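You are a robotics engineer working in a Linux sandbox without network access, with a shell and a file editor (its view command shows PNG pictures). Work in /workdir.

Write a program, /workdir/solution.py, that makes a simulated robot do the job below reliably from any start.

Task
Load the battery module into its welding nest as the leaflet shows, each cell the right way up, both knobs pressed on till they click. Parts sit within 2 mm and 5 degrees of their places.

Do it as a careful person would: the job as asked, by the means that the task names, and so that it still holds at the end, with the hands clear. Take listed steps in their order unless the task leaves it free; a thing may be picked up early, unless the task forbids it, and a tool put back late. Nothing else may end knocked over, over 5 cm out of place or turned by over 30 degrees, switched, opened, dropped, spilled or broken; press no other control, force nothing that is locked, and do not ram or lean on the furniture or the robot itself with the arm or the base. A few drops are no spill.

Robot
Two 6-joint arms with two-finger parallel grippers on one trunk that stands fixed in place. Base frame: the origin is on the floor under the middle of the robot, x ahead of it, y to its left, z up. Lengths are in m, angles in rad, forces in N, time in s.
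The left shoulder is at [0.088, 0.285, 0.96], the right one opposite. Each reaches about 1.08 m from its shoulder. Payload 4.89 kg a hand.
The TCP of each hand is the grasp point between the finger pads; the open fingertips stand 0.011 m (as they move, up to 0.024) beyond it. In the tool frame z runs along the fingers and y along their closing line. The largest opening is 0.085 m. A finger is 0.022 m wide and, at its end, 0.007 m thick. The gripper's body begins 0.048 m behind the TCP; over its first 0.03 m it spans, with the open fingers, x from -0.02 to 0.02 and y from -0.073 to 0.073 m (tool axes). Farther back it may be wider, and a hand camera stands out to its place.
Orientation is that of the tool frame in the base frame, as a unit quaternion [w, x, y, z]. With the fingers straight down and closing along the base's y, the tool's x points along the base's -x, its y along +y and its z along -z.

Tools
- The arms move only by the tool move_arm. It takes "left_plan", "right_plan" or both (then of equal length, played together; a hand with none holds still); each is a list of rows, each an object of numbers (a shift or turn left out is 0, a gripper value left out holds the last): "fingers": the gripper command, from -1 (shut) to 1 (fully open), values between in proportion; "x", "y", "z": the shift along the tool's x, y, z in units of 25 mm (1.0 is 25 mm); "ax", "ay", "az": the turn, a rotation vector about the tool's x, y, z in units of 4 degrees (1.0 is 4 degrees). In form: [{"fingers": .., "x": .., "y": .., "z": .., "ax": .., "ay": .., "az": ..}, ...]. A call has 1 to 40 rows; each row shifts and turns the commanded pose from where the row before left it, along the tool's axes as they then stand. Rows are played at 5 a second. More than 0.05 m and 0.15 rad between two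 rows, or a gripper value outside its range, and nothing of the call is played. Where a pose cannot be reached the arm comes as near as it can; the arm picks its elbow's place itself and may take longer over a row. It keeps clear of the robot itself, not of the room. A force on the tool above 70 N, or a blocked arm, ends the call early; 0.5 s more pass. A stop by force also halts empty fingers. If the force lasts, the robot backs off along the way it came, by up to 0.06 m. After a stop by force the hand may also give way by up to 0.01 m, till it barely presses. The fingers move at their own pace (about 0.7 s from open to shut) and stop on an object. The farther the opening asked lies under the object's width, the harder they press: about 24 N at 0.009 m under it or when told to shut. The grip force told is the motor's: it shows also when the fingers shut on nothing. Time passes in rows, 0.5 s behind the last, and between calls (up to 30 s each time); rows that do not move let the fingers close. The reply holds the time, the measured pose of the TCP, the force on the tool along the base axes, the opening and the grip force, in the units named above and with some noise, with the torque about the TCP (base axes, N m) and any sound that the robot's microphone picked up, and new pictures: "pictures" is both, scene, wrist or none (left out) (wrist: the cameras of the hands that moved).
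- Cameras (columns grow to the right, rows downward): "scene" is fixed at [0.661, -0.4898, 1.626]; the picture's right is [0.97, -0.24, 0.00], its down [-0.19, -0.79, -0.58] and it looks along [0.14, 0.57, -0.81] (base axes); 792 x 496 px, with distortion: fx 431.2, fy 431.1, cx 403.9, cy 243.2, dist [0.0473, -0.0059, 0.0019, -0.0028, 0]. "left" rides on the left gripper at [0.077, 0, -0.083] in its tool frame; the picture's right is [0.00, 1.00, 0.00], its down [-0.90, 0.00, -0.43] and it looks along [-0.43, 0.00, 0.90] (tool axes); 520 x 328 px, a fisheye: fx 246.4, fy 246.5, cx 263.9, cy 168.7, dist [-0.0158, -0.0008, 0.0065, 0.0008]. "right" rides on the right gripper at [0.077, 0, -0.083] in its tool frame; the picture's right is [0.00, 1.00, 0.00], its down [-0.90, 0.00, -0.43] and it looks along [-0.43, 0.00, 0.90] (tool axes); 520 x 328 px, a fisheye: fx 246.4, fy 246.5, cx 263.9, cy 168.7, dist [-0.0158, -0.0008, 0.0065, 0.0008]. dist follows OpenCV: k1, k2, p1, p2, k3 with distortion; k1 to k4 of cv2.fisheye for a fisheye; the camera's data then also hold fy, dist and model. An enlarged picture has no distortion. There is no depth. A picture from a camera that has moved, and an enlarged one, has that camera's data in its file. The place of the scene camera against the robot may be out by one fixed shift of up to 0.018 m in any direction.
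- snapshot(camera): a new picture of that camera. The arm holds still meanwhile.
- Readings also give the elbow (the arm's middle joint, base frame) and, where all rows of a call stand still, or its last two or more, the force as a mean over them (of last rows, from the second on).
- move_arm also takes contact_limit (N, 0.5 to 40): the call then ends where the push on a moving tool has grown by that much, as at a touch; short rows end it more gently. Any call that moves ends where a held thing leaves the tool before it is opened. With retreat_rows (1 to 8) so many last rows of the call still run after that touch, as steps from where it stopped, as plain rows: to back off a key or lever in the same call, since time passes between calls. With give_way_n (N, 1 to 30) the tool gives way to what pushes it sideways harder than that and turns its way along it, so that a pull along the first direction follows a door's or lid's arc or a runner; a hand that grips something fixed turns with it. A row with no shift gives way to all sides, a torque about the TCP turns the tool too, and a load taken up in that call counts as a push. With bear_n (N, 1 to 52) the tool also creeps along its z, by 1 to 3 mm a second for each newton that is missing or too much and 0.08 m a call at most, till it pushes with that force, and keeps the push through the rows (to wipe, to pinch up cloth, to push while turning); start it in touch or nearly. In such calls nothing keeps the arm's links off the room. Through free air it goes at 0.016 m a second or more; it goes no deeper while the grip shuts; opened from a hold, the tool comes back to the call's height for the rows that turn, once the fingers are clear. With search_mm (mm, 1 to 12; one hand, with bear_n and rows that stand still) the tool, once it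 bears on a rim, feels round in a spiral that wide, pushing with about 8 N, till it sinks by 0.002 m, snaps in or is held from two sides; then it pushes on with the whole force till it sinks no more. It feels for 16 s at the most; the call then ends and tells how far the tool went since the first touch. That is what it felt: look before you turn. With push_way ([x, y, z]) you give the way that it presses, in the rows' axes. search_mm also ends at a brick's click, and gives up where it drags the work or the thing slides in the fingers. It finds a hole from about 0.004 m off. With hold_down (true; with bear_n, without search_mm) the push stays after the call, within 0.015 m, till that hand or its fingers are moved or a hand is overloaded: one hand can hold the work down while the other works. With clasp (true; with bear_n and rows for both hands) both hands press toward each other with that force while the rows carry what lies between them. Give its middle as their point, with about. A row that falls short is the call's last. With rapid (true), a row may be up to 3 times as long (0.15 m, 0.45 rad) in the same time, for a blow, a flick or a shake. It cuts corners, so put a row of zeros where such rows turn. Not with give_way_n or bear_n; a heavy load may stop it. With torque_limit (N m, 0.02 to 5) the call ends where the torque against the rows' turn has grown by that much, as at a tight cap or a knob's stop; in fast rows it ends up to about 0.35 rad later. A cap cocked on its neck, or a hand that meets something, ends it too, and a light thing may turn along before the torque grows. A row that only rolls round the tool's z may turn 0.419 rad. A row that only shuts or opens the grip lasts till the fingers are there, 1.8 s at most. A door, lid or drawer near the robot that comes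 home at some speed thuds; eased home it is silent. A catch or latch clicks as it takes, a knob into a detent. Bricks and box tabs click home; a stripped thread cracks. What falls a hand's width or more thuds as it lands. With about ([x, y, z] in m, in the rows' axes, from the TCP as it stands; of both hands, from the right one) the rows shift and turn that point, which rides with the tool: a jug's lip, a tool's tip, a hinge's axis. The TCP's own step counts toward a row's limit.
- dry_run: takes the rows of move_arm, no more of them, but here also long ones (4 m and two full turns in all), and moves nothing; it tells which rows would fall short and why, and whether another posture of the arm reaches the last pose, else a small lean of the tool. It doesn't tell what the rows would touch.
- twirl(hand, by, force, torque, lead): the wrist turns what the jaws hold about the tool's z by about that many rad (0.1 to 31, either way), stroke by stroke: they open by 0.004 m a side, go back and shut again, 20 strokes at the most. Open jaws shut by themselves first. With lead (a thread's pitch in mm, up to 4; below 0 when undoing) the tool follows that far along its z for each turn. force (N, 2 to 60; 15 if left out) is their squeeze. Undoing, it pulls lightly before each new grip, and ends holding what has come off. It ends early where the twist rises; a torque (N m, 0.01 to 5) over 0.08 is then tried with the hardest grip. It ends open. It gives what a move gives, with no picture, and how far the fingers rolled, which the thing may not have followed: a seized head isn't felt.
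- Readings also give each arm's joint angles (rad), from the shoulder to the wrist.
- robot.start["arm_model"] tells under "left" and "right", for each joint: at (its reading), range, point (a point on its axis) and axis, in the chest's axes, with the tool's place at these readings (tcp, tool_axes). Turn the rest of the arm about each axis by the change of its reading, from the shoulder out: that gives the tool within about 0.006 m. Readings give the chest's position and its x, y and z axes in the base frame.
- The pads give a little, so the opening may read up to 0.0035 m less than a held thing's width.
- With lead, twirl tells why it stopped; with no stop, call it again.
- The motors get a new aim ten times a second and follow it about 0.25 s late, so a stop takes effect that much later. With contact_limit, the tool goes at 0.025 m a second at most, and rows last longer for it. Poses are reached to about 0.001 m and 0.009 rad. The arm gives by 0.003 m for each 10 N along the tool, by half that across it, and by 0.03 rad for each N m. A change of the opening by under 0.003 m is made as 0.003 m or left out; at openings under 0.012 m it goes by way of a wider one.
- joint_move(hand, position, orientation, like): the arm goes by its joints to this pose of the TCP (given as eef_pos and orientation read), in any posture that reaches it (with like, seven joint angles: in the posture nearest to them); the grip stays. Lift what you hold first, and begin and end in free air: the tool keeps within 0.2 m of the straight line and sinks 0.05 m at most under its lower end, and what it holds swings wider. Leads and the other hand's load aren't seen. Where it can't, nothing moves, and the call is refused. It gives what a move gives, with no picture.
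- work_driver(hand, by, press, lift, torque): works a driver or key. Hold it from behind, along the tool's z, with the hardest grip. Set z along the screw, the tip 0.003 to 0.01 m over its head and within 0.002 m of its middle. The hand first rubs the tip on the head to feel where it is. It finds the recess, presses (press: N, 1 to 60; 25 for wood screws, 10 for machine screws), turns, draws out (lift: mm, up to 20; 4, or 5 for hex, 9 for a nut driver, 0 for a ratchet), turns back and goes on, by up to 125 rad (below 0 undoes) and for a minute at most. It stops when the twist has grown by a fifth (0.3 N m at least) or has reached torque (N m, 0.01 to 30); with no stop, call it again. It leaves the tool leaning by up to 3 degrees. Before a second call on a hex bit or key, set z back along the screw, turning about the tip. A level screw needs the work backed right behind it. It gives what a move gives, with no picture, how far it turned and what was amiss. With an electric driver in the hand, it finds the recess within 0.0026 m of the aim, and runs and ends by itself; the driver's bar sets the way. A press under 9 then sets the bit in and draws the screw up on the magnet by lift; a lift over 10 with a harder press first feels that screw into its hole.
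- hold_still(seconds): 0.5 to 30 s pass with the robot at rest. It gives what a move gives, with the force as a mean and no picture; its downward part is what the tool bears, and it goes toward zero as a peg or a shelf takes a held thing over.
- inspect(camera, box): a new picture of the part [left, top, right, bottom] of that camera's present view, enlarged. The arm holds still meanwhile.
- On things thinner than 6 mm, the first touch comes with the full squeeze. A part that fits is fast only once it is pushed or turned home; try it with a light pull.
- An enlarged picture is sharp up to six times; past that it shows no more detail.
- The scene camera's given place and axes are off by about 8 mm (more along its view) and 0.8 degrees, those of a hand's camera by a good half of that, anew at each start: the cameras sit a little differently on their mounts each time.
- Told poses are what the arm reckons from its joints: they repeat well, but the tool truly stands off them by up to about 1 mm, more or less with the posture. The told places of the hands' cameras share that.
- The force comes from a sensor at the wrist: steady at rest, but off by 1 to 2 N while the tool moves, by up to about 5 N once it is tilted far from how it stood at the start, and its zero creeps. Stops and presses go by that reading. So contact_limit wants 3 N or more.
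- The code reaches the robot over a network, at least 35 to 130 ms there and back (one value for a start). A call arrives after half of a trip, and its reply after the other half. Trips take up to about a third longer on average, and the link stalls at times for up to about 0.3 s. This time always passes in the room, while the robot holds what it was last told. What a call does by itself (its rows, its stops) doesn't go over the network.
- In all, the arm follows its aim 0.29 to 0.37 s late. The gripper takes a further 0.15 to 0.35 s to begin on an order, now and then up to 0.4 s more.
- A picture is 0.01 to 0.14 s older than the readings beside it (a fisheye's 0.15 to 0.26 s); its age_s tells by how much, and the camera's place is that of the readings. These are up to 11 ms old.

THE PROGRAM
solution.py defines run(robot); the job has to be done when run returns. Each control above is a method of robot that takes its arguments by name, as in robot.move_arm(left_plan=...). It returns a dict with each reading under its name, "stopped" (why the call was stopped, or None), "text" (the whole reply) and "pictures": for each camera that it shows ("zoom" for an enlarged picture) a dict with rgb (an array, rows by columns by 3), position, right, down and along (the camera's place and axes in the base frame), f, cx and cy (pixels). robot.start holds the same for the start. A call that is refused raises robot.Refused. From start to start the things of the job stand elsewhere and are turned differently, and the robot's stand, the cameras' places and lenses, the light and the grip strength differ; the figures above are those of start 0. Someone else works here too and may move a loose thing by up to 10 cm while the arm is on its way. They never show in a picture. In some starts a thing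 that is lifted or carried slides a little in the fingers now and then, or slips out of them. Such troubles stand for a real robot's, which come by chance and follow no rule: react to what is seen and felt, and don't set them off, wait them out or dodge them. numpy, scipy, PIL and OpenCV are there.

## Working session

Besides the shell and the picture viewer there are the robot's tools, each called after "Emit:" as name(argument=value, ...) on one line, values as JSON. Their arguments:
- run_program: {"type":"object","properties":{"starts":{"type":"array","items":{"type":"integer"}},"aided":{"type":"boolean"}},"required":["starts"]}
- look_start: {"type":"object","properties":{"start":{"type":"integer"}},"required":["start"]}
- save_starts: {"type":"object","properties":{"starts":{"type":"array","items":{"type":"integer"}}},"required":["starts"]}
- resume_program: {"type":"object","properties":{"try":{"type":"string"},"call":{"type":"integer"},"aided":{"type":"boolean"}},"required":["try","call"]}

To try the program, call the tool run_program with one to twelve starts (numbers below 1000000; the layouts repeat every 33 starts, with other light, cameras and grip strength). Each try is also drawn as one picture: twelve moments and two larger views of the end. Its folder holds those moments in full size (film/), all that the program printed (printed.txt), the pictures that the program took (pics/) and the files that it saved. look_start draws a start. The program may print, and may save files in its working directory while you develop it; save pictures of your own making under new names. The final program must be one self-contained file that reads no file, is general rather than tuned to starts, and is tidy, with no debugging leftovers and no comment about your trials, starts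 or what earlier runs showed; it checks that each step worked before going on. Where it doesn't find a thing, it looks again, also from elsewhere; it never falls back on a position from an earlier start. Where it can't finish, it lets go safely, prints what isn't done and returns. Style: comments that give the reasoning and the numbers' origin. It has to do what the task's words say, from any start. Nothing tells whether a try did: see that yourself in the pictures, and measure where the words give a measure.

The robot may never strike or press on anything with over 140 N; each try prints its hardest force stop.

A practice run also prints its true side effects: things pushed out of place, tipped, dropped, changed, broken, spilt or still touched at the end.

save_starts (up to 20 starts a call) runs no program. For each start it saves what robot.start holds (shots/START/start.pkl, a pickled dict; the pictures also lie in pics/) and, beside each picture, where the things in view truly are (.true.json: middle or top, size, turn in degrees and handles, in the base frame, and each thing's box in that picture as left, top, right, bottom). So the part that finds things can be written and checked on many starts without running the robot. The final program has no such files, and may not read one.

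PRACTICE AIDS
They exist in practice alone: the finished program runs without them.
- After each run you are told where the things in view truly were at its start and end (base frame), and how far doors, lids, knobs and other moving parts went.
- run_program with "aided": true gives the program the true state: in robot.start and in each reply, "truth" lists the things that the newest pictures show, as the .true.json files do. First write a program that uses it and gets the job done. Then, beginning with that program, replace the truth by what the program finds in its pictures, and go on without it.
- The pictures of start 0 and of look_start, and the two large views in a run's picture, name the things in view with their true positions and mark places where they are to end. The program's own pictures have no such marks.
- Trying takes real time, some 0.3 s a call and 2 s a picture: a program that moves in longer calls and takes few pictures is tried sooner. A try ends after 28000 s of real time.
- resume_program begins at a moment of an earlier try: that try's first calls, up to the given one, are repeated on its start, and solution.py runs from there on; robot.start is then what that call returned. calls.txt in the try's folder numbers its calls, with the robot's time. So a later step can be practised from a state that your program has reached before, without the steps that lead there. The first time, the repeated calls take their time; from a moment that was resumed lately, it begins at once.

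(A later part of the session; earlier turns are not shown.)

Emit:
run_program(starts=[76,77,78,79,80,81,82,83,84,87,88,89])

```text
start 76: the program ran to its end; ended at 997 s after 452 calls; force stops 0; side effects: none; picture: runs/027_start76/film.png
truly, at the start (base frame, m): insulating plate middle [0.69, -0.395, 0.752], turned -91.0 degrees; lower cell frame middle [0.99, -0.398, 0.777], turned -43.0 degrees; upper cell frame middle [0.826, -0.36, 0.758], turned -90.0 degrees; battery cell middle [0.791, 0.284, 0.775], turned 58.0 degrees; battery cell middle [0.945, 0.334, 0.775], turned -9.0 degrees; battery cell middle [0.828, 0.237, 0.775], turned -90.0 degrees; battery cell middle [0.882, 0.237, 0.775], turned -90.0 degrees; battery cell middle [0.828, 0.185, 0.775], turned -90.0 degrees; battery cell middle [0.882, 0.185, 0.775], turned -90.0 degrees; battery cell middle [0.828, 0.133, 0.775], turned -90.0 degrees; battery cell middle [0.882, 0.133, 0.775], turned -90.0 degrees; battery cell middle [0.796, 0.031, 0.775], turned 58.0 degrees; battery cell middle [0.882, 0.081, 0.775], turned -90.0 degrees; bridge bus bar middle [0.941, -0.07, 0.746], turned -90.0 degrees; bridge bus bar middle [0.655, 0.019, 0.746], turned -6.0 degrees; terminal bus bar middle [0.766, -0.114, 0.746], turned -12.0 degrees
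truly, at the end (base frame, m): insulating plate middle [0.835, -0.09, 0.757], turned -90.0 degrees; lower cell frame middle [0.835, -0.09, 0.788], turned 90.0 degrees; upper cell frame middle [0.835, -0.09, 0.825], turned -90.0 degrees; battery cell middle [0.848, -0.116, 0.794], turned -179.0 degrees; battery cell middle [0.848, -0.064, 0.794], turned 69.0 degrees; battery cell middle [0.822, -0.038, 0.794], turned -45.0 degrees; battery cell middle [0.822, -0.064, 0.794], turned -10.0 degrees; battery cell middle [0.822, -0.09, 0.794], turned -115.0 degrees; battery cell middle [0.822, -0.116, 0.794], turned -89.0 degrees; battery cell middle [0.848, -0.09, 0.794], turned -60.0 degrees; battery cell middle [0.822, -0.142, 0.794], turned -100.0 degrees; battery cell middle [0.848, -0.038, 0.794], turned 29.0 degrees; battery cell middle [0.848, -0.142, 0.794], turned 149.0 degrees; bridge bus bar middle [0.835, -0.103, 0.835], turned -90.0 degrees; bridge bus bar middle [0.835, -0.051, 0.835], turned 90.0 degrees; terminal bus bar middle [0.835, -0.142, 0.835], turned -90.0 degrees
Trying again: the fingers missed the terminal bus bar
The module is loaded and both knobs have clicked.

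start 77: the program ran to its end; ended at 916 s after 411 calls; force stops 0; side effects: none; picture: runs/027_start77/film.png
truly, at the start (base frame, m): insulating plate middle [0.748, -0.36, 0.752], turned -91.0 degrees; lower cell frame middle [0.915, -0.45, 0.776], turned -100.0 degrees; upper cell frame middle [0.826, -0.36, 0.758], turned -90.0 degrees; battery cell middle [0.828, 0.289, 0.775], turned -90.0 degrees; battery cell middle [0.882, 0.289, 0.775], turned -90.0 degrees; battery cell middle [0.828, 0.237, 0.775], turned -90.0 degrees; battery cell middle [0.916, 0.233, 0.775], turned -59.0 degrees; battery cell middle [0.828, 0.185, 0.775], turned -90.0 degrees; battery cell middle [0.972, 0.179, 0.775], turned -37.0 degrees; battery cell middle [0.828, 0.133, 0.775], turned -90.0 degrees; battery cell middle [0.882, 0.133, 0.775], turned -90.0 degrees; battery cell middle [0.828, 0.081, 0.775], turned -90.0 degrees; battery cell middle [0.882, 0.081, 0.775], turned -90.0 degrees; bridge bus bar middle [0.945, 0.056, 0.746], turned -111.0 degrees; bridge bus bar middle [0.912, -0.169, 0.746], turned 172.0 degrees; terminal bus bar middle [0.706, -0.127, 0.746], turned -21.0 degrees
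truly, at the end (base frame, m): insulating plate middle [0.835, -0.09, 0.757], turned -90.0 degrees; lower cell frame middle [0.835, -0.09, 0.788], turned -90.0 degrees; upper cell frame middle [0.835, -0.09, 0.825], turned -90.0 degrees; battery cell middle [0.848, -0.064, 0.794], turned -15.0 degrees; battery cell middle [0.848, -0.116, 0.794], turned 0.0 degrees; battery cell middle [0.822, -0.038, 0.794], turned -45.0 degrees; battery cell middle [0.822, -0.064, 0.794], turned 37.0 degrees; battery cell middle [0.822, -0.09, 0.794], turned -114.0 degrees; battery cell middle [0.822, -0.142, 0.794], turned -81.0 degrees; battery cell middle [0.848, -0.09, 0.794], turned -45.0 degrees; battery cell middle [0.822, -0.116, 0.794], turned -9.0 degrees; battery cell middle [0.848, -0.038, 0.794], turned -75.0 degrees; battery cell middle [0.848, -0.142, 0.794], turned 165.0 degrees; bridge bus bar middle [0.835, -0.051, 0.835], turned -90.0 degrees; bridge bus bar middle [0.835, -0.103, 0.835], turned 90.0 degrees; terminal bus bar middle [0.835, -0.143, 0.835], turned -90.0 degrees
The module is loaded and both knobs have clicked.

start 78: the program ran to its end; ended at 967 s after 433 calls; force stops 0; side effects: none; picture: runs/027_start78/film.png
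truly, at the start (base frame, m): insulating plate middle [0.781, -0.293, 0.752], turned -90.0 degrees; lower cell frame middle [1.007, -0.325, 0.779], turned -85.0 degrees; upper cell frame middle [0.876, -0.31, 0.758], turned -90.0 degrees; battery cell middle [0.84, 0.339, 0.775], turned 123.0 degrees; battery cell middle [0.906, 0.381, 0.775], turned 154.0 degrees; battery cell middle [0.878, 0.287, 0.775], turned -90.0 degrees; battery cell middle [0.932, 0.287, 0.775], turned -90.0 degrees; battery cell middle [0.878, 0.235, 0.775], turned -90.0 degrees; battery cell middle [0.932, 0.235, 0.775], turned -90.0 degrees; battery cell middle [0.878, 0.183, 0.775], turned -90.0 degrees; battery cell middle [0.932, 0.183, 0.775], turned -90.0 degrees; battery cell middle [0.857, 0.092, 0.775], turned -89.0 degrees; battery cell middle [0.932, 0.131, 0.775], turned -90.0 degrees; bridge bus bar middle [0.732, -0.001, 0.746], turned 49.0 degrees; bridge bus bar middle [0.774, 0.221, 0.746], turned 131.0 degrees; terminal bus bar middle [0.743, -0.104, 0.746], turned -100.0 degrees
truly, at the end (base frame, m): insulating plate middle [0.885, -0.04, 0.757], turned 90.0 degrees; lower cell frame middle [0.885, -0.04, 0.788], turned -90.0 degrees; upper cell frame middle [0.885, -0.04, 0.825], turned -90.0 degrees; battery cell middle [0.898, 0.012, 0.794], turned 78.0 degrees; battery cell middle [0.898, -0.014, 0.794], turned 41.0 degrees; battery cell middle [0.898, -0.066, 0.794], turned -60.0 degrees; battery cell middle [0.872, -0.014, 0.794], turned -53.0 degrees; battery cell middle [0.872, 0.012, 0.794], turned -52.0 degrees; battery cell middle [0.872, -0.04, 0.794], turned -141.0 degrees; battery cell middle [0.898, -0.092, 0.794], turned -60.0 degrees; battery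 cell middle [0.872, -0.066, 0.794], turned 9.0 degrees; battery cell middle [0.872, -0.092, 0.794], turned -114.0 degrees; bridge bus bar middle [0.885, -0.001, 0.835], turned 90.0 degrees; bridge bus bar middle [0.885, -0.053, 0.835], turned 90.0 degrees; terminal bus bar middle [0.885, -0.093, 0.835], turned -90.0 degrees; welding mask middle [0.885, -0.04, 0.841], turned 90.0 degrees
The module is loaded and both knobs have clicked.

start 79: the program ran to its end; ended at 1324 s after 593 calls; force stops 0; side effects: none; picture: runs/027_start79/film.png
truly, at the start (base frame, m): insulating plate middle [0.731, -0.277, 0.752], turned -93.0 degrees; lower cell frame middle [1.003, -0.309, 0.774], turned -51.0 degrees; upper cell frame middle [0.817, -0.242, 0.758], turned -94.0 degrees; battery cell middle [0.797, 0.419, 0.775], turned -53.0 degrees; battery cell middle [1.005, 0.299, 0.775], turned 21.0 degrees; battery cell middle [0.828, 0.337, 0.775], turned -90.0 degrees; battery cell middle [0.882, 0.337, 0.775], turned -90.0 degrees; battery cell middle [0.828, 0.285, 0.775], turned -90.0 degrees; battery cell middle [0.882, 0.285, 0.775], turned -90.0 degrees; battery cell middle [0.828, 0.233, 0.775], turned -90.0 degrees; battery cell middle [0.954, 0.107, 0.775], turned 6.0 degrees; battery cell middle [0.74, 0.162, 0.775], turned 172.0 degrees; battery cell middle [0.882, 0.181, 0.775], turned -90.0 degrees; bridge bus bar middle [0.735, 0.084, 0.746], turned 170.0 degrees; bridge bus bar middle [0.628, -0.209, 0.746], turned -69.0 degrees; terminal bus bar middle [0.667, -0.057, 0.746], turned -124.0 degrees
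truly, at the end (base frame, m): insulating plate middle [0.835, 0.01, 0.757], turned 90.0 degrees; lower cell frame middle [0.835, 0.01, 0.788], turned -90.0 degrees; upper cell frame middle [0.835, 0.01, 0.825], turned -90.0 degrees; battery cell middle [0.848, 0.062, 0.794], turned -98.0 degrees; battery cell middle [0.822, -0.016, 0.794], turned -101.0 degrees; battery cell middle [0.848, -0.016, 0.794], turned -30.0 degrees; battery cell middle [0.848, 0.036, 0.794], turned -91.0 degrees; battery cell middle [0.848, -0.042, 0.794], turned -150.0 degrees; battery cell middle [0.822, 0.036, 0.794], turned -178.0 degrees; battery cell middle [0.822, 0.01, 0.794], turned -113.0 degrees; battery cell middle [0.822, -0.042, 0.794], turned 22.0 degrees; battery cell middle [0.848, 0.01, 0.794], turned 172.0 degrees; battery cell middle [0.822, 0.062, 0.794], turned 173.0 degrees; bridge bus bar middle [0.835, 0.049, 0.835], turned 90.0 degrees; bridge bus bar middle [0.834, -0.003, 0.835], turned -90.0 degrees; terminal bus bar middle [0.835, -0.042, 0.835], turned -90.0 degrees
Trying again: the battery cell slipped out of the fingers
Trying again: the battery cell slipped out of the fingers
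Trying again: the fingers missed the battery cell
Trying again: no way was found to bring the battery cell to its place
Trying again: the bridge bus bar doesn't go in
The module is loaded and both knobs have clicked.

start 80: the program ran to its end; ended at 1014 s after 484 calls; force stops 0; side effects: none; picture: runs/027_start80/film.png
truly, at the start (base frame, m): insulating plate middle [0.733, -0.377, 0.752], turned -91.0 degrees; lower cell frame middle [0.949, -0.358, 0.779], turned 78.0 degrees; upper cell frame middle [0.834, -0.447, 0.755], turned -84.0 degrees; battery cell middle [0.828, 0.289, 0.775], turned -90.0 degrees; battery cell middle [0.888, 0.325, 0.775], turned 112.0 degrees; battery cell middle [0.828, 0.237, 0.775], turned -90.0 degrees; battery cell middle [0.882, 0.237, 0.775], turned -90.0 degrees; battery cell middle [0.828, 0.185, 0.775], turned -90.0 degrees; battery cell middle [0.882, 0.185, 0.775], turned -90.0 degrees; battery cell middle [0.828, 0.133, 0.775], turned -90.0 degrees; battery cell middle [0.953, 0.084, 0.775], turned 46.0 degrees; battery cell middle [0.828, 0.081, 0.775], turned -90.0 degrees; battery cell middle [0.882, 0.081, 0.775], turned -90.0 degrees; bridge bus bar middle [0.748, -0.096, 0.746], turned -116.0 degrees; bridge bus bar middle [0.64, 0.019, 0.746], turned -63.0 degrees; terminal bus bar middle [0.905, -0.115, 0.746], turned 13.0 degrees
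truly, at the end (base frame, m): insulating plate middle [0.835, -0.09, 0.757], turned 90.0 degrees; lower cell frame middle [0.835, -0.09, 0.788], turned 90.0 degrees; upper cell frame middle [0.835, -0.09, 0.825], turned -90.0 degrees; battery cell middle [0.848, -0.116, 0.794], turned -1.0 degrees; battery cell middle [0.848, -0.064, 0.794], turned -81.0 degrees; battery cell middle [0.822, -0.038, 0.794], turned -45.0 degrees; battery cell middle [0.822, -0.064, 0.794], turned -8.0 degrees; battery cell middle [0.822, -0.09, 0.794], turned -113.0 degrees; battery cell middle [0.822, -0.116, 0.794], turned -90.0 degrees; battery cell middle [0.848, -0.09, 0.794], turned -61.0 degrees; battery cell middle [0.822, -0.142, 0.794], turned 35.0 degrees; battery cell middle [0.848, -0.038, 0.794], turned -91.0 degrees; battery cell middle [0.848, -0.142, 0.794], turned 164.0 degrees; bridge bus bar middle [0.835, -0.103, 0.835], turned -90.0 degrees; bridge bus bar middle [0.836, -0.051, 0.835], turned -90.0 degrees; terminal bus bar middle [0.835, -0.142, 0.835], turned -90.0 degrees
Trying again: the insulating plate has slid too far in the fingers
Trying again: the bridge bus bar slipped out of the fingers
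The module is loaded and both knobs have clicked.

start 81: the program ran to its end; ended at 1261 s after 537 calls; force stops 0; side effects: none; picture: runs/027_start81/film.png
truly, at the start (base frame, m): insulating plate middle [0.743, -0.135, 0.75], turned -86.0 degrees; lower cell frame middle [0.967, -0.269, 0.778], turned -8.0 degrees; upper cell frame middle [0.824, -0.19, 0.758], turned -89.0 degrees; battery cell middle [0.828, 0.439, 0.775], turned -90.0 degrees; battery cell middle [0.933, 0.427, 0.775], turned 43.0 degrees; battery cell middle [0.828, 0.387, 0.775], turned -90.0 degrees; battery cell middle [0.882, 0.387, 0.775], turned -90.0 degrees; battery cell middle [0.828, 0.335, 0.775], turned -90.0 degrees; battery cell middle [0.882, 0.335, 0.775], turned -90.0 degrees; battery cell middle [0.828, 0.283, 0.775], turned -90.0 degrees; battery cell middle [0.882, 0.283, 0.775], turned -90.0 degrees; battery cell middle [0.658, 0.096, 0.775], turned 177.0 degrees; battery cell middle [0.882, 0.231, 0.775], turned -90.0 degrees; bridge bus bar middle [0.709, 0.11, 0.746], turned 0.0 degrees; bridge bus bar middle [0.913, 0.001, 0.746], turned 77.0 degrees; terminal bus bar middle [0.973, -0.123, 0.746], turned -163.0 degrees
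truly, at the end (base frame, m): insulating plate middle [0.835, 0.06, 0.757], turned -90.0 degrees; lower cell frame middle [0.835, 0.06, 0.788], turned 90.0 degrees; upper cell frame middle [0.835, 0.06, 0.825], turned -90.0 degrees; battery cell middle [0.848, 0.112, 0.794], turned -137.0 degrees; battery cell middle [0.848, 0.086, 0.794], turned 123.0 degrees; battery cell middle [0.848, 0.06, 0.794], turned -165.0 degrees; battery cell middle [0.822, 0.008, 0.794], turned -98.0 degrees; battery cell middle [0.848, 0.034, 0.794], turned -60.0 degrees; battery cell middle [0.822, 0.086, 0.794], turned -34.0 degrees; battery cell middle [0.822, 0.112, 0.794], turned -52.0 degrees; battery cell middle [0.822, 0.06, 0.794], turned -37.0 degrees; battery cell middle [0.848, 0.008, 0.794], turned 162.0 degrees; battery cell middle [0.822, 0.034, 0.794], turned 8.0 degrees; bridge bus bar middle [0.835, 0.047, 0.835], turned -90.0 degrees; bridge bus bar middle [0.835, 0.099, 0.835], turned 90.0 degrees; terminal bus bar middle [0.835, 0.008, 0.835], turned -90.0 degrees
Trying again: the lower cell frame slipped out of the fingers
Trying again: the battery cell slipped out of the fingers
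Trying again: the upper cell frame slipped out of the fingers
The module is loaded and both knobs have clicked.

start 82: the program ran to its end; ended at 910 s after 439 calls; force stops 0; side effects: none; picture: runs/027_start82/film.png
truly, at the start (base frame, m): insulating plate middle [0.74, -0.329, 0.752], turned -93.0 degrees; lower cell frame middle [1.027, -0.383, 0.769], turned -114.0 degrees; upper cell frame middle [0.839, -0.294, 0.758], turned -92.0 degrees; battery cell middle [0.828, 0.339, 0.775], turned -90.0 degrees; battery cell middle [0.93, 0.222, 0.775], turned 115.0 degrees; battery cell middle [0.828, 0.287, 0.775], turned -90.0 degrees; battery cell middle [0.977, 0.219, 0.775], turned -10.0 degrees; battery cell middle [0.828, 0.235, 0.775], turned -90.0 degrees; battery cell middle [0.882, 0.235, 0.775], turned -90.0 degrees; battery cell middle [0.828, 0.183, 0.775], turned -90.0 degrees; battery cell middle [0.882, 0.183, 0.775], turned -90.0 degrees; battery cell middle [0.752, 0.07, 0.775], turned 96.0 degrees; battery cell middle [0.882, 0.131, 0.775], turned -90.0 degrees; bridge bus bar middle [0.753, 0.01, 0.746], turned 150.0 degrees; bridge bus bar middle [0.662, -0.082, 0.746], turned -159.0 degrees; terminal bus bar middle [0.934, -0.188, 0.746], turned -135.0 degrees
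truly, at the end (base frame, m): insulating plate middle [0.835, -0.04, 0.757], turned 90.0 degrees; lower cell frame middle [0.835, -0.04, 0.788], turned -90.0 degrees; upper cell frame middle [0.835, -0.04, 0.825], turned -90.0 degrees; battery cell middle [0.848, -0.014, 0.794], turned 105.0 degrees; battery cell middle [0.822, -0.066, 0.794], turned -11.0 degrees; battery cell middle [0.848, -0.04, 0.794], turned -150.0 degrees; battery cell middle [0.822, -0.092, 0.794], turned -42.0 degrees; battery cell middle [0.822, 0.012, 0.794], turned -23.0 degrees; battery cell middle [0.848, -0.066, 0.794], turned -60.0 degrees; battery cell middle [0.848, -0.092, 0.794], turned -61.0 degrees; battery cell middle [0.822, -0.014, 0.794], turned -1.0 degrees; battery cell middle [0.848, 0.012, 0.794], turned 65.0 degrees; battery cell middle [0.822, -0.04, 0.794], turned -114.0 degrees; bridge bus bar middle [0.834, -0.053, 0.835], turned 90.0 degrees; bridge bus bar middle [0.835, -0.002, 0.835], turned 90.0 degrees; terminal bus bar middle [0.835, -0.092, 0.835], turned -91.0 degrees
The module is loaded and both knobs have clicked.

start 83: the program ran to its end; ended at 949 s after 433 calls; force stops 0; side effects: none; picture: runs/027_start83/film.png
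truly, at the start (base frame, m): insulating plate middle [0.732, -0.31, 0.752], turned -91.0 degrees; lower cell frame middle [0.942, -0.144, 0.769], turned -90.0 degrees; upper cell frame middle [0.807, -0.307, 0.758], turned -90.0 degrees; battery cell middle [0.828, 0.339, 0.775], turned -90.0 degrees; battery cell middle [1.005, 0.319, 0.775], turned 28.0 degrees; battery cell middle [0.828, 0.287, 0.775], turned -90.0 degrees; battery cell middle [1.011, 0.17, 0.775], turned 136.0 degrees; battery cell middle [0.828, 0.235, 0.775], turned -90.0 degrees; battery cell middle [0.946, 0.256, 0.775], turned -36.0 degrees; battery cell middle [0.828, 0.183, 0.775], turned -90.0 degrees; battery cell middle [0.93, 0.133, 0.775], turned 79.0 degrees; battery cell middle [0.825, 0.087, 0.775], turned -123.0 degrees; battery cell middle [0.882, 0.131, 0.775], turned -90.0 degrees; bridge bus bar middle [0.675, 0.011, 0.746], turned -154.0 degrees; bridge bus bar middle [0.933, 0.047, 0.746], turned 118.0 degrees; terminal bus bar middle [0.635, -0.096, 0.746], turned 165.0 degrees
truly, at the end (base frame, m): insulating plate middle [0.835, -0.04, 0.757], turned 90.0 degrees; lower cell frame middle [0.835, -0.04, 0.788], turned -90.0 degrees; upper cell frame middle [0.835, -0.04, 0.825], turned -90.0 degrees; battery cell middle [0.848, -0.014, 0.794], turned 120.0 degrees; battery cell middle [0.822, -0.066, 0.794], turned -125.0 degrees; battery cell middle [0.848, -0.066, 0.794], turned -15.0 degrees; battery cell middle [0.822, -0.092, 0.794], turned 84.0 degrees; battery cell middle [0.822, 0.012, 0.794], turned -24.0 degrees; battery cell middle [0.822, -0.014, 0.794], turned -167.0 degrees; battery cell middle [0.848, -0.092, 0.794], turned -60.0 degrees; battery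 cell middle [0.822, -0.04, 0.794], turned 47.0 degrees; battery cell middle [0.848, -0.04, 0.794], turned -18.0 degrees; bridge bus bar middle [0.835, -0.002, 0.835], turned 90.0 degrees; bridge bus bar middle [0.834, -0.053, 0.835], turned 90.0 degrees; terminal bus bar middle [0.835, -0.093, 0.835], turned -90.0 degrees; welding mask middle [0.835, -0.04, 0.841], turned 90.0 degrees
The module is loaded and both knobs have clicked.

start 84: the program ran to its end; ended at 1095 s after 483 calls; force stops 0; side effects: none; picture: runs/027_start84/film.png
truly, at the start (base frame, m): insulating plate middle [0.735, -0.26, 0.752], turned -90.0 degrees; lower cell frame middle [0.929, -0.379, 0.775], turned 83.0 degrees; upper cell frame middle [0.812, -0.259, 0.758], turned -92.0 degrees; battery cell middle [0.844, 0.424, 0.775], turned 121.0 degrees; battery cell middle [1.024, 0.328, 0.775], turned 164.0 degrees; battery cell middle [0.828, 0.337, 0.775], turned -90.0 degrees; battery cell middle [0.963, 0.298, 0.775], turned 97.0 degrees; battery cell middle [0.828, 0.285, 0.775], turned -90.0 degrees; battery cell middle [0.882, 0.285, 0.775], turned -90.0 degrees; battery cell middle [0.828, 0.233, 0.775], turned -90.0 degrees; battery cell middle [0.882, 0.233, 0.775], turned -90.0 degrees; battery cell middle [0.69, 0.082, 0.775], turned 31.0 degrees; battery cell middle [0.882, 0.181, 0.775], turned -90.0 degrees; bridge bus bar middle [0.93, -0.052, 0.746], turned 30.0 degrees; bridge bus bar middle [0.755, 0.028, 0.746], turned -171.0 degrees; terminal bus bar middle [0.718, 0.137, 0.746], turned -108.0 degrees
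truly, at the end (base frame, m): insulating plate middle [0.835, 0.01, 0.757], turned -90.0 degrees; lower cell frame middle [0.835, 0.01, 0.788], turned 90.0 degrees; upper cell frame middle [0.835, 0.01, 0.825], turned -90.0 degrees; battery cell middle [0.848, 0.036, 0.794], turned 75.0 degrees; battery cell middle [0.822, -0.042, 0.794], turned 146.0 degrees; battery cell middle [0.848, 0.062, 0.794], turned -134.0 degrees; battery cell middle [0.822, -0.016, 0.794], turned 29.0 degrees; battery cell middle [0.848, -0.016, 0.794], turned -30.0 degrees; battery cell middle [0.822, 0.036, 0.794], turned -168.0 degrees; battery cell middle [0.848, -0.042, 0.794], turned -132.0 degrees; battery cell middle [0.822, 0.01, 0.794], turned -113.0 degrees; battery cell middle [0.848, 0.01, 0.794], turned 16.0 degrees; battery cell middle [0.822, 0.062, 0.794], turned 173.0 degrees; bridge bus bar middle [0.834, 0.049, 0.835], turned 90.0 degrees; bridge bus bar middle [0.835, -0.004, 0.835], turned 90.0 degrees; terminal bus bar middle [0.835, -0.043, 0.835], turned -90.0 degrees
Trying again: the insulating plate slipped out of the fingers
Trying again: the battery cell slipped out of the fingers
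The module is loaded and both knobs have clicked.

start 87: the program ran to its end; ended at 908 s after 433 calls; force stops 0; side effects: none; picture: runs/027_start87/film.png
truly, at the start (base frame, m): insulating plate middle [0.746, -0.376, 0.752], turned -92.0 degrees; lower cell frame middle [0.933, -0.433, 0.779], turned -113.0 degrees; upper cell frame middle [0.826, -0.41, 0.758], turned -90.0 degrees; battery cell middle [0.699, 0.233, 0.775], turned -90.0 degrees; battery cell middle [0.962, 0.236, 0.775], turned -106.0 degrees; battery cell middle [0.828, 0.187, 0.775], turned -90.0 degrees; battery cell middle [0.882, 0.187, 0.775], turned -90.0 degrees; battery cell middle [0.828, 0.135, 0.775], turned -90.0 degrees; battery cell middle [0.95, 0.12, 0.775], turned 180.0 degrees; battery cell middle [0.828, 0.083, 0.775], turned -90.0 degrees; battery cell middle [0.882, 0.083, 0.775], turned -90.0 degrees; battery cell middle [0.776, 0.013, 0.775], turned -178.0 degrees; battery cell middle [0.882, 0.031, 0.775], turned -90.0 degrees; bridge bus bar middle [0.64, -0.392, 0.746], turned 142.0 degrees; bridge bus bar middle [0.974, -0.186, 0.746], turned 26.0 degrees; terminal bus bar middle [0.835, -0.285, 0.746], turned -97.0 degrees
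truly, at the end (base frame, m): insulating plate middle [0.835, -0.14, 0.757], turned -90.0 degrees; lower cell frame middle [0.835, -0.14, 0.788], turned -90.0 degrees; upper cell frame middle [0.835, -0.14, 0.825], turned -90.0 degrees; battery cell middle [0.848, -0.114, 0.794], turned -15.0 degrees; battery cell middle [0.822, -0.166, 0.794], turned 20.0 degrees; battery cell middle [0.848, -0.166, 0.794], turned -15.0 degrees; battery cell middle [0.822, -0.114, 0.794], turned -82.0 degrees; battery cell middle [0.822, -0.088, 0.794], turned -97.0 degrees; battery cell middle [0.822, -0.192, 0.794], turned 172.0 degrees; battery cell middle [0.848, -0.14, 0.794], turned -74.0 degrees; battery cell middle [0.822, -0.14, 0.794], turned -82.0 degrees; battery cell middle [0.848, -0.088, 0.794], turned -178.0 degrees; battery cell middle [0.848, -0.192, 0.794], turned 149.0 degrees; bridge bus bar middle [0.835, -0.101, 0.835], turned 90.0 degrees; bridge bus bar middle [0.836, -0.152, 0.835], turned 90.0 degrees; terminal bus bar middle [0.835, -0.193, 0.835], turned -90.0 degrees
Trying again: the fingers missed the knob
The module is loaded and both knobs have clicked.

start 88: the program ran to its end; ended at 935 s after 427 calls; force stops 0; side effects: none; picture: runs/027_start88/film.png
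truly, at the start (base frame, m): insulating plate middle [0.797, -0.31, 0.752], turned -88.0 degrees; lower cell frame middle [1.086, -0.352, 0.769], turned -100.0 degrees; upper cell frame middle [0.876, -0.31, 0.758], turned -90.0 degrees; battery cell middle [0.878, 0.339, 0.775], turned -90.0 degrees; battery cell middle [0.845, 0.463, 0.775], turned 93.0 degrees; battery cell middle [0.878, 0.287, 0.775], turned -90.0 degrees; battery cell middle [0.932, 0.287, 0.775], turned -90.0 degrees; battery cell middle [0.878, 0.235, 0.775], turned -90.0 degrees; battery cell middle [0.932, 0.235, 0.775], turned -90.0 degrees; battery cell middle [0.878, 0.183, 0.775], turned -90.0 degrees; battery cell middle [0.932, 0.183, 0.775], turned -90.0 degrees; battery cell middle [0.878, 0.131, 0.775], turned -90.0 degrees; battery cell middle [0.932, 0.131, 0.775], turned -90.0 degrees; bridge bus bar middle [1.016, 0.146, 0.746], turned 46.0 degrees; bridge bus bar middle [0.787, -0.013, 0.746], turned -73.0 degrees; terminal bus bar middle [0.659, 0.003, 0.746], turned -24.0 degrees
truly, at the end (base frame, m): insulating plate middle [0.885, -0.04, 0.757], turned -90.0 degrees; lower cell frame middle [0.885, -0.04, 0.788], turned -90.0 degrees; upper cell frame middle [0.885, -0.04, 0.825], turned -90.0 degrees; battery cell middle [0.898, -0.014, 0.794], turned -91.0 degrees; battery cell middle [0.898, 0.012, 0.794], turned 33.0 degrees; battery cell middle [0.898, -0.066, 0.794], turned -61.0 degrees; battery cell middle [0.872, -0.014, 0.794], turned -55.0 degrees; battery cell middle [0.872, 0.012, 0.794], turned -51.0 degrees; battery cell middle [0.872, -0.04, 0.794], turned -141.0 degrees; battery cell middle [0.898, -0.092, 0.794], turned -59.0 degrees; battery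 cell middle [0.872, -0.066, 0.794], turned 9.0 degrees; battery cell middle [0.898, -0.04, 0.794], turned -60.0 degrees; battery cell middle [0.872, -0.092, 0.794], turned -115.0 degrees; bridge bus bar middle [0.885, -0.053, 0.835], turned 90.0 degrees; bridge bus bar middle [0.886, -0.001, 0.835], turned -90.0 degrees; terminal bus bar middle [0.885, -0.093, 0.835], turned -90.0 degrees
The module is loaded and both knobs have clicked.

start 89: the program ran to its end; ended at 1039 s after 450 calls; force stops 0; side effects: none; picture: runs/027_start89/film.png
truly, at the start (base frame, m): insulating plate middle [0.735, -0.36, 0.752], turned -90.0 degrees; lower cell frame middle [1.035, -0.388, 0.775], turned 14.0 degrees; upper cell frame middle [0.826, -0.368, 0.758], turned -86.0 degrees; battery cell middle [0.828, 0.289, 0.775], turned -90.0 degrees; battery cell middle [0.888, 0.333, 0.775], turned -52.0 degrees; battery cell middle [0.828, 0.237, 0.775], turned -90.0 degrees; battery cell middle [0.882, 0.237, 0.775], turned -90.0 degrees; battery cell middle [0.828, 0.185, 0.775], turned -90.0 degrees; battery cell middle [0.882, 0.185, 0.775], turned -90.0 degrees; battery cell middle [0.828, 0.133, 0.775], turned -90.0 degrees; battery cell middle [0.882, 0.133, 0.775], turned -90.0 degrees; battery cell middle [0.828, 0.081, 0.775], turned -90.0 degrees; battery cell middle [0.882, 0.081, 0.775], turned -90.0 degrees; bridge bus bar middle [0.922, -0.029, 0.746], turned 109.0 degrees; bridge bus bar middle [0.633, -0.368, 0.746], turned 71.0 degrees; terminal bus bar middle [0.747, 0.032, 0.746], turned 49.0 degrees
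truly, at the end (base frame, m): insulating plate middle [0.835, -0.09, 0.757], turned -90.0 degrees; lower cell frame middle [0.835, -0.09, 0.788], turned 90.0 degrees; upper cell frame middle [0.835, -0.09, 0.825], turned -90.0 degrees; battery cell middle [0.848, -0.116, 0.794], turned -30.0 degrees; battery cell middle [0.848, -0.064, 0.794], turned -54.0 degrees; battery cell middle [0.822, -0.038, 0.794], turned -45.0 degrees; battery cell middle [0.822, -0.064, 0.794], turned -10.0 degrees; battery cell middle [0.822, -0.09, 0.794], turned -114.0 degrees; battery cell middle [0.822, -0.116, 0.794], turned -91.0 degrees; battery cell middle [0.848, -0.09, 0.794], turned -45.0 degrees; battery cell middle [0.822, -0.142, 0.794], turned -114.0 degrees; battery cell middle [0.848, -0.038, 0.794], turned -75.0 degrees; battery cell middle [0.848, -0.142, 0.794], turned 165.0 degrees; bridge bus bar middle [0.835, -0.051, 0.835], turned 90.0 degrees; bridge bus bar middle [0.835, -0.103, 0.835], turned 90.0 degrees; terminal bus bar middle [0.835, -0.142, 0.835], turned -90.0 degrees
Trying again: the bridge bus bar slipped out of the fingers
Trying again: the lower cell frame has slid too far in the fingers
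The module is loaded and both knobs have clicked.
```

```bash
cd /workdir; cat /tmp/mc3a.out | grep -v " ok \[\] " | cut -c1-150; cat dev/sumlog.py; python3 dev/sumlog.py 027 | cut -c1-220 | head -120
```

```text
51 51 ok ['detour bridg@insul'] 37s
37 37 ok ['detour bridg@insul', 'detour lower@lower'] 184s
70 70 ok ['detour bridg@insul', 'detour lower@lower'] 104s
3 3 ok ['detour bridg@insul'] 66s
33 33 ok ['detour lower@insul', 'detour bridg@insul'] 77s
37 37 ok ['detour bridg@insul', 'detour lower@lower'] 40s
39 39 ok ['detour termi@cell '] 51s
41 41 ok ['detour lower@lower'] 39s
42 42 ok ['insulatin 5.7'] 39s
45 45 ok ['detour lower@insul'] 47s
46 46 ok ['detour lower@lower'] 27s
47 47 ok ['detour termi@insul'] 24s
49 49 ok ['detour lower@lower'] 27s
50 50 ok ['detour lower@insul', 'detour bridg@insul'] 26s
51 51 ok ['detour bridg@insul'] 30s
52 52 ok ['detour termi@insul'] 25s
54 54 ok ['detour bridg@insul'] 25s
55 55 ok ['detour lower@lower'] 26s
56 56 ok ['detour bridg@insul'] 27s
57 57 ok ['detour bridg@insul'] 24s
58 58 ok ['detour bridg@insul', 'detour lower@lower'] 30s
59 59 ok ['detour termi@insul', 'detour lower@lower'] 30s
60 60 ok ['detour termi@insul', 'detour lower@lower'] 34s
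61 61 ok ['detour bridg@insul', 'regrip lower', 'detour lower@lower'] 33s
63 63 ok ['detour lower@insul'] 28s
# short digest of a run's log
import sys,glob,re
sc=lambda t:'%d'%round(100*float(re.search(r'score (\S+)',t).group(1)))
for a in sys.argv[1:]:
  for d in sorted(glob.glob('/workdir/runs/'+a+'*')):
    print('==',d); L=open(d+'/log.txt').read().splitlines(); cur=None; out=[]
    for l in L:
        m=re.match(r'\s*(\d+) c(\d+) t(\d+) (.*)',l)
        if not m: continue
        t=m.group(4)
        if t.startswith('=== checkpoint'): out.append('\nc%s t%s %s:'%(m.group(2),m.group(3),t[15:].replace(' of the','').replace(' row','').replace(' bus bar','')[:16]))
        elif t.startswith('height'): out.append(' h'+t.split()[1])
        elif t.startswith('bar height'): out.append(' b%s/%s'%(t.split()[2],re.findall(r'[-\d.]+',t.split('[')[1])[2]))
        elif t.startswith('knob height'): out.append(' k'+t.split()[2]+('snap' if 'snap' in t else ''))
        elif t.startswith('set down'): out.append(' SETDOWN')
        elif t.startswith('fit side'): out.append(' side')
        elif t.startswith('fit load'): out.append(' L'+sc(t))
        elif t.startswith('fit sight'): out.append(' S'+sc(t))
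        elif t.startswith('fit seated'): out.append(' seat%s(z%s)'%(sc(t),re.search(r'moved \[\S+ \S+ (\S+)',t).group(1)))
        elif t.startswith(('MISHAP','IMPASSE')): out.append(' **'+t+' c'+m.group(2)+'**')
    print(''.join(out))
== /workdir/runs/027_start76

c41 t72 insulating plate: S84 SETDOWN L83 S84
c52 t106 insulating plate: S100 SETDOWN L100 S100
c63 t154 insulating plate: side
c65 t159 insulating plate: S99 **MISHAP the fingers missed the terminal bus bar c71**
c88 t202 insulating plate: S100 L100 L100 h2.1 seat92(z-0.9)
c114 t285 lower cell frame: S76 L60 L61 h-0.4 seat88(z-0.4)
c137 t330 cell 1 back: S97 L96 L99 h1.6 seat93(z2.0)
c152 t360 cell 2 back: S98 L84 L84 h-1.1 seat81(z0.2)
c176 t420 cell 3 back: S95 L67 L69 h0.5 seat93(z1.6)
c191 t452 cell 4 back: S97 L98 L95 h-2.1 seat77(z0.4)
c215 t511 cell 5 back: S97 L100 L95 h0.8 seat95(z1.0)
c230 t545 cell 1 front: S97 L100 L100 h1.0 seat97(z0.6)
c246 t583 cell 2 front: S97 L88 L98 h14.0 seat79(z0.8)
c269 t638 cell 3 front: S97 L45 L53 h14.1 seat95(z1.3)
c286 t676 cell 4 front: S97 L90 L98 h13.8 seat77(z0.9)
c309 t729 cell 5 front: S97 L100 L95 h13.9 seat94(z2.1)
c325 t762 upper cell frame: S96 L87 L94 h-0.6 seat80(z-1.1)
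c351 t812 terminal: side
c353 t817 terminal: S100 b1.5/-0.2 b1.5/-0.2 seat95(z-2.3)
c367 t842 left bridge: S100 b1.7/-0.3 b1.7/-0.3 seat100(z-0.6)
c381 t868 middle bridge: S100 b1.6/0. b1.6/0. seat100(z-0.2)
c395 t894 welding mask: S83 L85 L89 L94 h-0.6 seat86(z-0.2)
c416 t930 left knob: S89 L94 h6.3 L100 h0.9 k-0.3snap seat87(z0.6)
c436 t964 right knob: S89 L90 h1.4 k0.5snap seat100(z0.3)
== /workdir/runs/027_start77

c41 t75 insulating plate: S100 L100 L100 h1.7 seat91(z-0.2)
c68 t149 lower cell frame: S83 L64 L64 h-0.0 seat90(z-0.2)
c102 t214 cell 1 back: S97 L96 L100 h1.2 seat97(z1.0)
c117 t246 cell 2 back: S97 L88 L98 h-0.9 seat79(z0.7)
c141 t309 cell 3 back: S97 L91 L90 h0.5 seat97(z1.0)
c156 t342 cell 4 back: S97 L91 L81 h1.2 seat74(z0.6)
c180 t405 cell 5 back: S97 L100 L100 h1.0 seat97(z0.7)
c195 t440 cell 1 front: S97 L97 L100 h0.4 seat97(z0.6)
c211 t479 cell 2 front: S89 L83 L94 h13.6 seat79(z0.7)
c235 t539 cell 3 front: S97 L90 L75 h14.1 seat95(z1.1)
c251 t576 cell 4 front: S97 L82 L93 h13.6 seat77(z0.8)
c274 t632 cell 5 front: S98 L100 L96 h14.1 seat95(z0.6)
c290 t670 upper cell frame: S94 L92 L97 h-0.5 seat82(z0.0)
c313 t718 terminal: side
c315 t721 terminal: S100 b1.7/0.4 b1.7/0.4 seat100(z-0.8)
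c329 t747 left bridge: S100 b1.2/-1. b1.2/-1. seat100(z0.1)
c344 t777 middle bridge: S100 b1.7/-0.1 b1.7/-0.1 seat100(z-0.1)
c359 t811 welding mask: S94 L86 L91 L96 h-0.2 seat96(z0.2)
c380 t849 left knob: S91 L80 h1.6 k0.4snap seat94(z0.6)
c394 t878 right knob: S95 L93 h1.5 k1.5 k0.4snap seat100(z0.7)
== /workdir/runs/027_start78

c41 t74 insulating plate: S95 SETDOWN L92 S93
c52 t108 insulating plate: S100 L100 L97 h-0.8 seat94(z-0.7)
c86 t202 lower cell frame: S70 L58 L60 h-0.4 seat91(z-0.2)
c109 t250 cell 1 back: S98 L100 L100 h1.5 seat97(z0.7)
c125 t288 cell 2 back: S98 L93 L77 h-0.7 seat79(z0.1)
c148 t345 cell 3 back: S94 L100 L82 h0.9 seat96(z0.8)
c163 t379 cell 4 back: S95 L94 L85 h-1.0 seat77(z0.4)
c187 t441 cell 5 back: S97 L57 L74 h0.2 seat98(z0.1)
c203 t478 cell 1 front: S97 L100 L100 h14.1 seat97(z0.8)
c222 t518 cell 2 front: S97 L95 L95 h13.9 seat80(z-0.1)
c245 t574 cell 3 front: S97 L84 L83 h14.1 seat94(z0.8)
c261 t610 cell 4 front: S97 L92 L98 h13.9 seat78(z1.3)
c284 t664 cell 5 front: S97 L93 L90 h14.0 seat97(z0.9)
c300 t699 upper cell frame: S89 L82 L83 h-1.0 seat85(z-0.9)
c325 t750 terminal: side
c327 t758 terminal: S100 b1.4/-0.3 b1.4/-0.3 seat100(z-3.2) seat88(z-0.1)
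c343 t788 left bridge: S100 b1.2/-0.1 b1.2/-0.1 seat100(z0.3)
c357 t812 middle bridge: S98 b1.8/0.3 b1.8/0.3 seat100(z-0.1)
c371 t838 welding mask: S97 L76 L80 L83 h0.3 seat85(z0.3)
c396 t888 left knob: S90 L82 h7.2 L94 h1.6 k0.5snap seat100(z0.7)
c416 t926 right knob: S78 L100 h1.1 k0.1snap seat100(z0.4)
== /workdir/runs/027_start79

c41 t76 insulating plate: S100 L100 L100 h3.1 seat91(z-1.0)
c64 t149 lower cell frame: S95 SETDOWN L88 S93
c75 t180 lower cell frame: S77 L69 L71 h-0.3 seat90(z-0.2)
c99 t229 cell 1 back: S98 L60 L74 h0.7 seat97(z0.5)
c115 t267 cell 2 back: S97 L94 L84 h-0.3 seat80(z0.2)
c138 t322 cell 3 back: S98 L96 L84 h1.2 seat97(z0.5)
c153 t353 cell 4 back: S97 L80 L81 h-1.0 seat79(z0.5)
c177 t414 cell 5 back: S97 L100 L99 h0.5 seat97(z0.4)
c193 t451 cell 1 front: S97 L91 L97 h13.5 seat97(z0.8)
c208 t484 cell 2 front: S97 L88 L97 h14.4 seat79(z1.6)
c231 t539 cell 3 front: S97 L86 L83 h13.7 seat92(z1.0)
c247 t575 cell 4 front: S98 **MISHAP the battery cell slipped out of the fingers c252**
c270 t612 cell 4 front: S98 L85 L88 h13.5 seat74(z0.7)
c293 t679 cell 5 front: S98 **MISHAP the battery cell slipped out of the fingers c299**
c317 t722 cell 5 front: S90 **MISHAP the fingers missed the battery cell c323**
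c341 t782 cell 5 front: S99
c344 t808 cell 5 front: side S78
c348 t825 cell 5 front: side **MISHAP no way was found to bring the battery cell to its place c350**
c367 t867 cell 5 front: S80
c370 t890 cell 5 front: side S85
c374 t908 cell 5 front: side S78 SETDOWN L97 S92
c387 t952 cell 5 front: S97 L64 L73 h14.2 seat95(z1.1)
c402 t980 upper cell frame: S92 L72 L80 h-0.6 seat82(z-0.6)
c423 t1020 terminal: S100 b1.5/-0.1 b1.5/-0.1 seat100(z-0.6)
c437 t1044 left bridge: S100 b1.1/-0.2 b1.1/-0.2 seat100(z-0.0)
c451 t1070 middle bridge: S100 b3.3/4. b3.1/8.2 b3.3/5. b3.3/6.8 b7.6/1.5 b7.6/1.7 b5.5/6.8 b5.4/13.8 b3.7/5.4 b3.6/9.4 b6.3/8.6 b6.2/-1.40 **MISHAP the bridge bus bar doesn't go in c493** SETDOWN L100 S99
c516 t1173 middle bridge: S100 b1.3/0. b1.3/0. seat98(z-0.4)
c530 t1199 welding mask: S85 L96 L96 L97 h-0.6 seat88(z-0.7)
c561 t1253 left knob: S89 L96 h1.0 k-0.0snap seat87(z0.4)
c575 t1281 right knob: S97 L91 h5.9 k1.4 k-0.1snap seat100(z0.5)
== /workdir/runs/027_start80

c41 t71 insulating plate: S100 SETDOWN L69 S100
c52 t114 insulating plate: S100 L100 L100 L100 **MISHAP the insulating plate has slid too far in the fingers c74** SETDOWN L100 S100
c97 t187 insulating plate: S100 L100 L98 h2.4 seat90(z-0.4)
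c130 t279 lower cell frame: S81 L63 L66 h-0.1 seat91(z-0.3)
c155 t325 cell 1 back: S93 L100 L100 h1.4 seat93(z1.6)
c170 t355 cell 2 back: S95 L84 L89 h-1.4 seat76(z-0.1)
c194 t416 cell 3 back: S93 L98 L92 h0.5 seat92(z0.6)
c209 t447 cell 4 back: S97 L85 L90 h-1.7 seat80(z0.7)
c233 t507 cell 5 back: S97 L100 L100 h0.8 seat97(z0.6)
c248 t539 cell 1 front: S97 L100 L100 h0.5 seat97(z0.8)
c264 t576 cell 2 front: S97 L84 L98 h14.3 seat79(z0.6)
c287 t630 cell 3 front: S97 L80 L79 h13.8 seat94(z0.8)
c303 t666 cell 4 front: S97 L82 L98 h13.3 seat77(z1.2)
c326 t719 cell 5 front: S98 L100 L93 h13.8 seat95(z1.1)
c342 t753 upper cell frame: S96 L91 L93 h-0.7 seat86(z-0.7)
```

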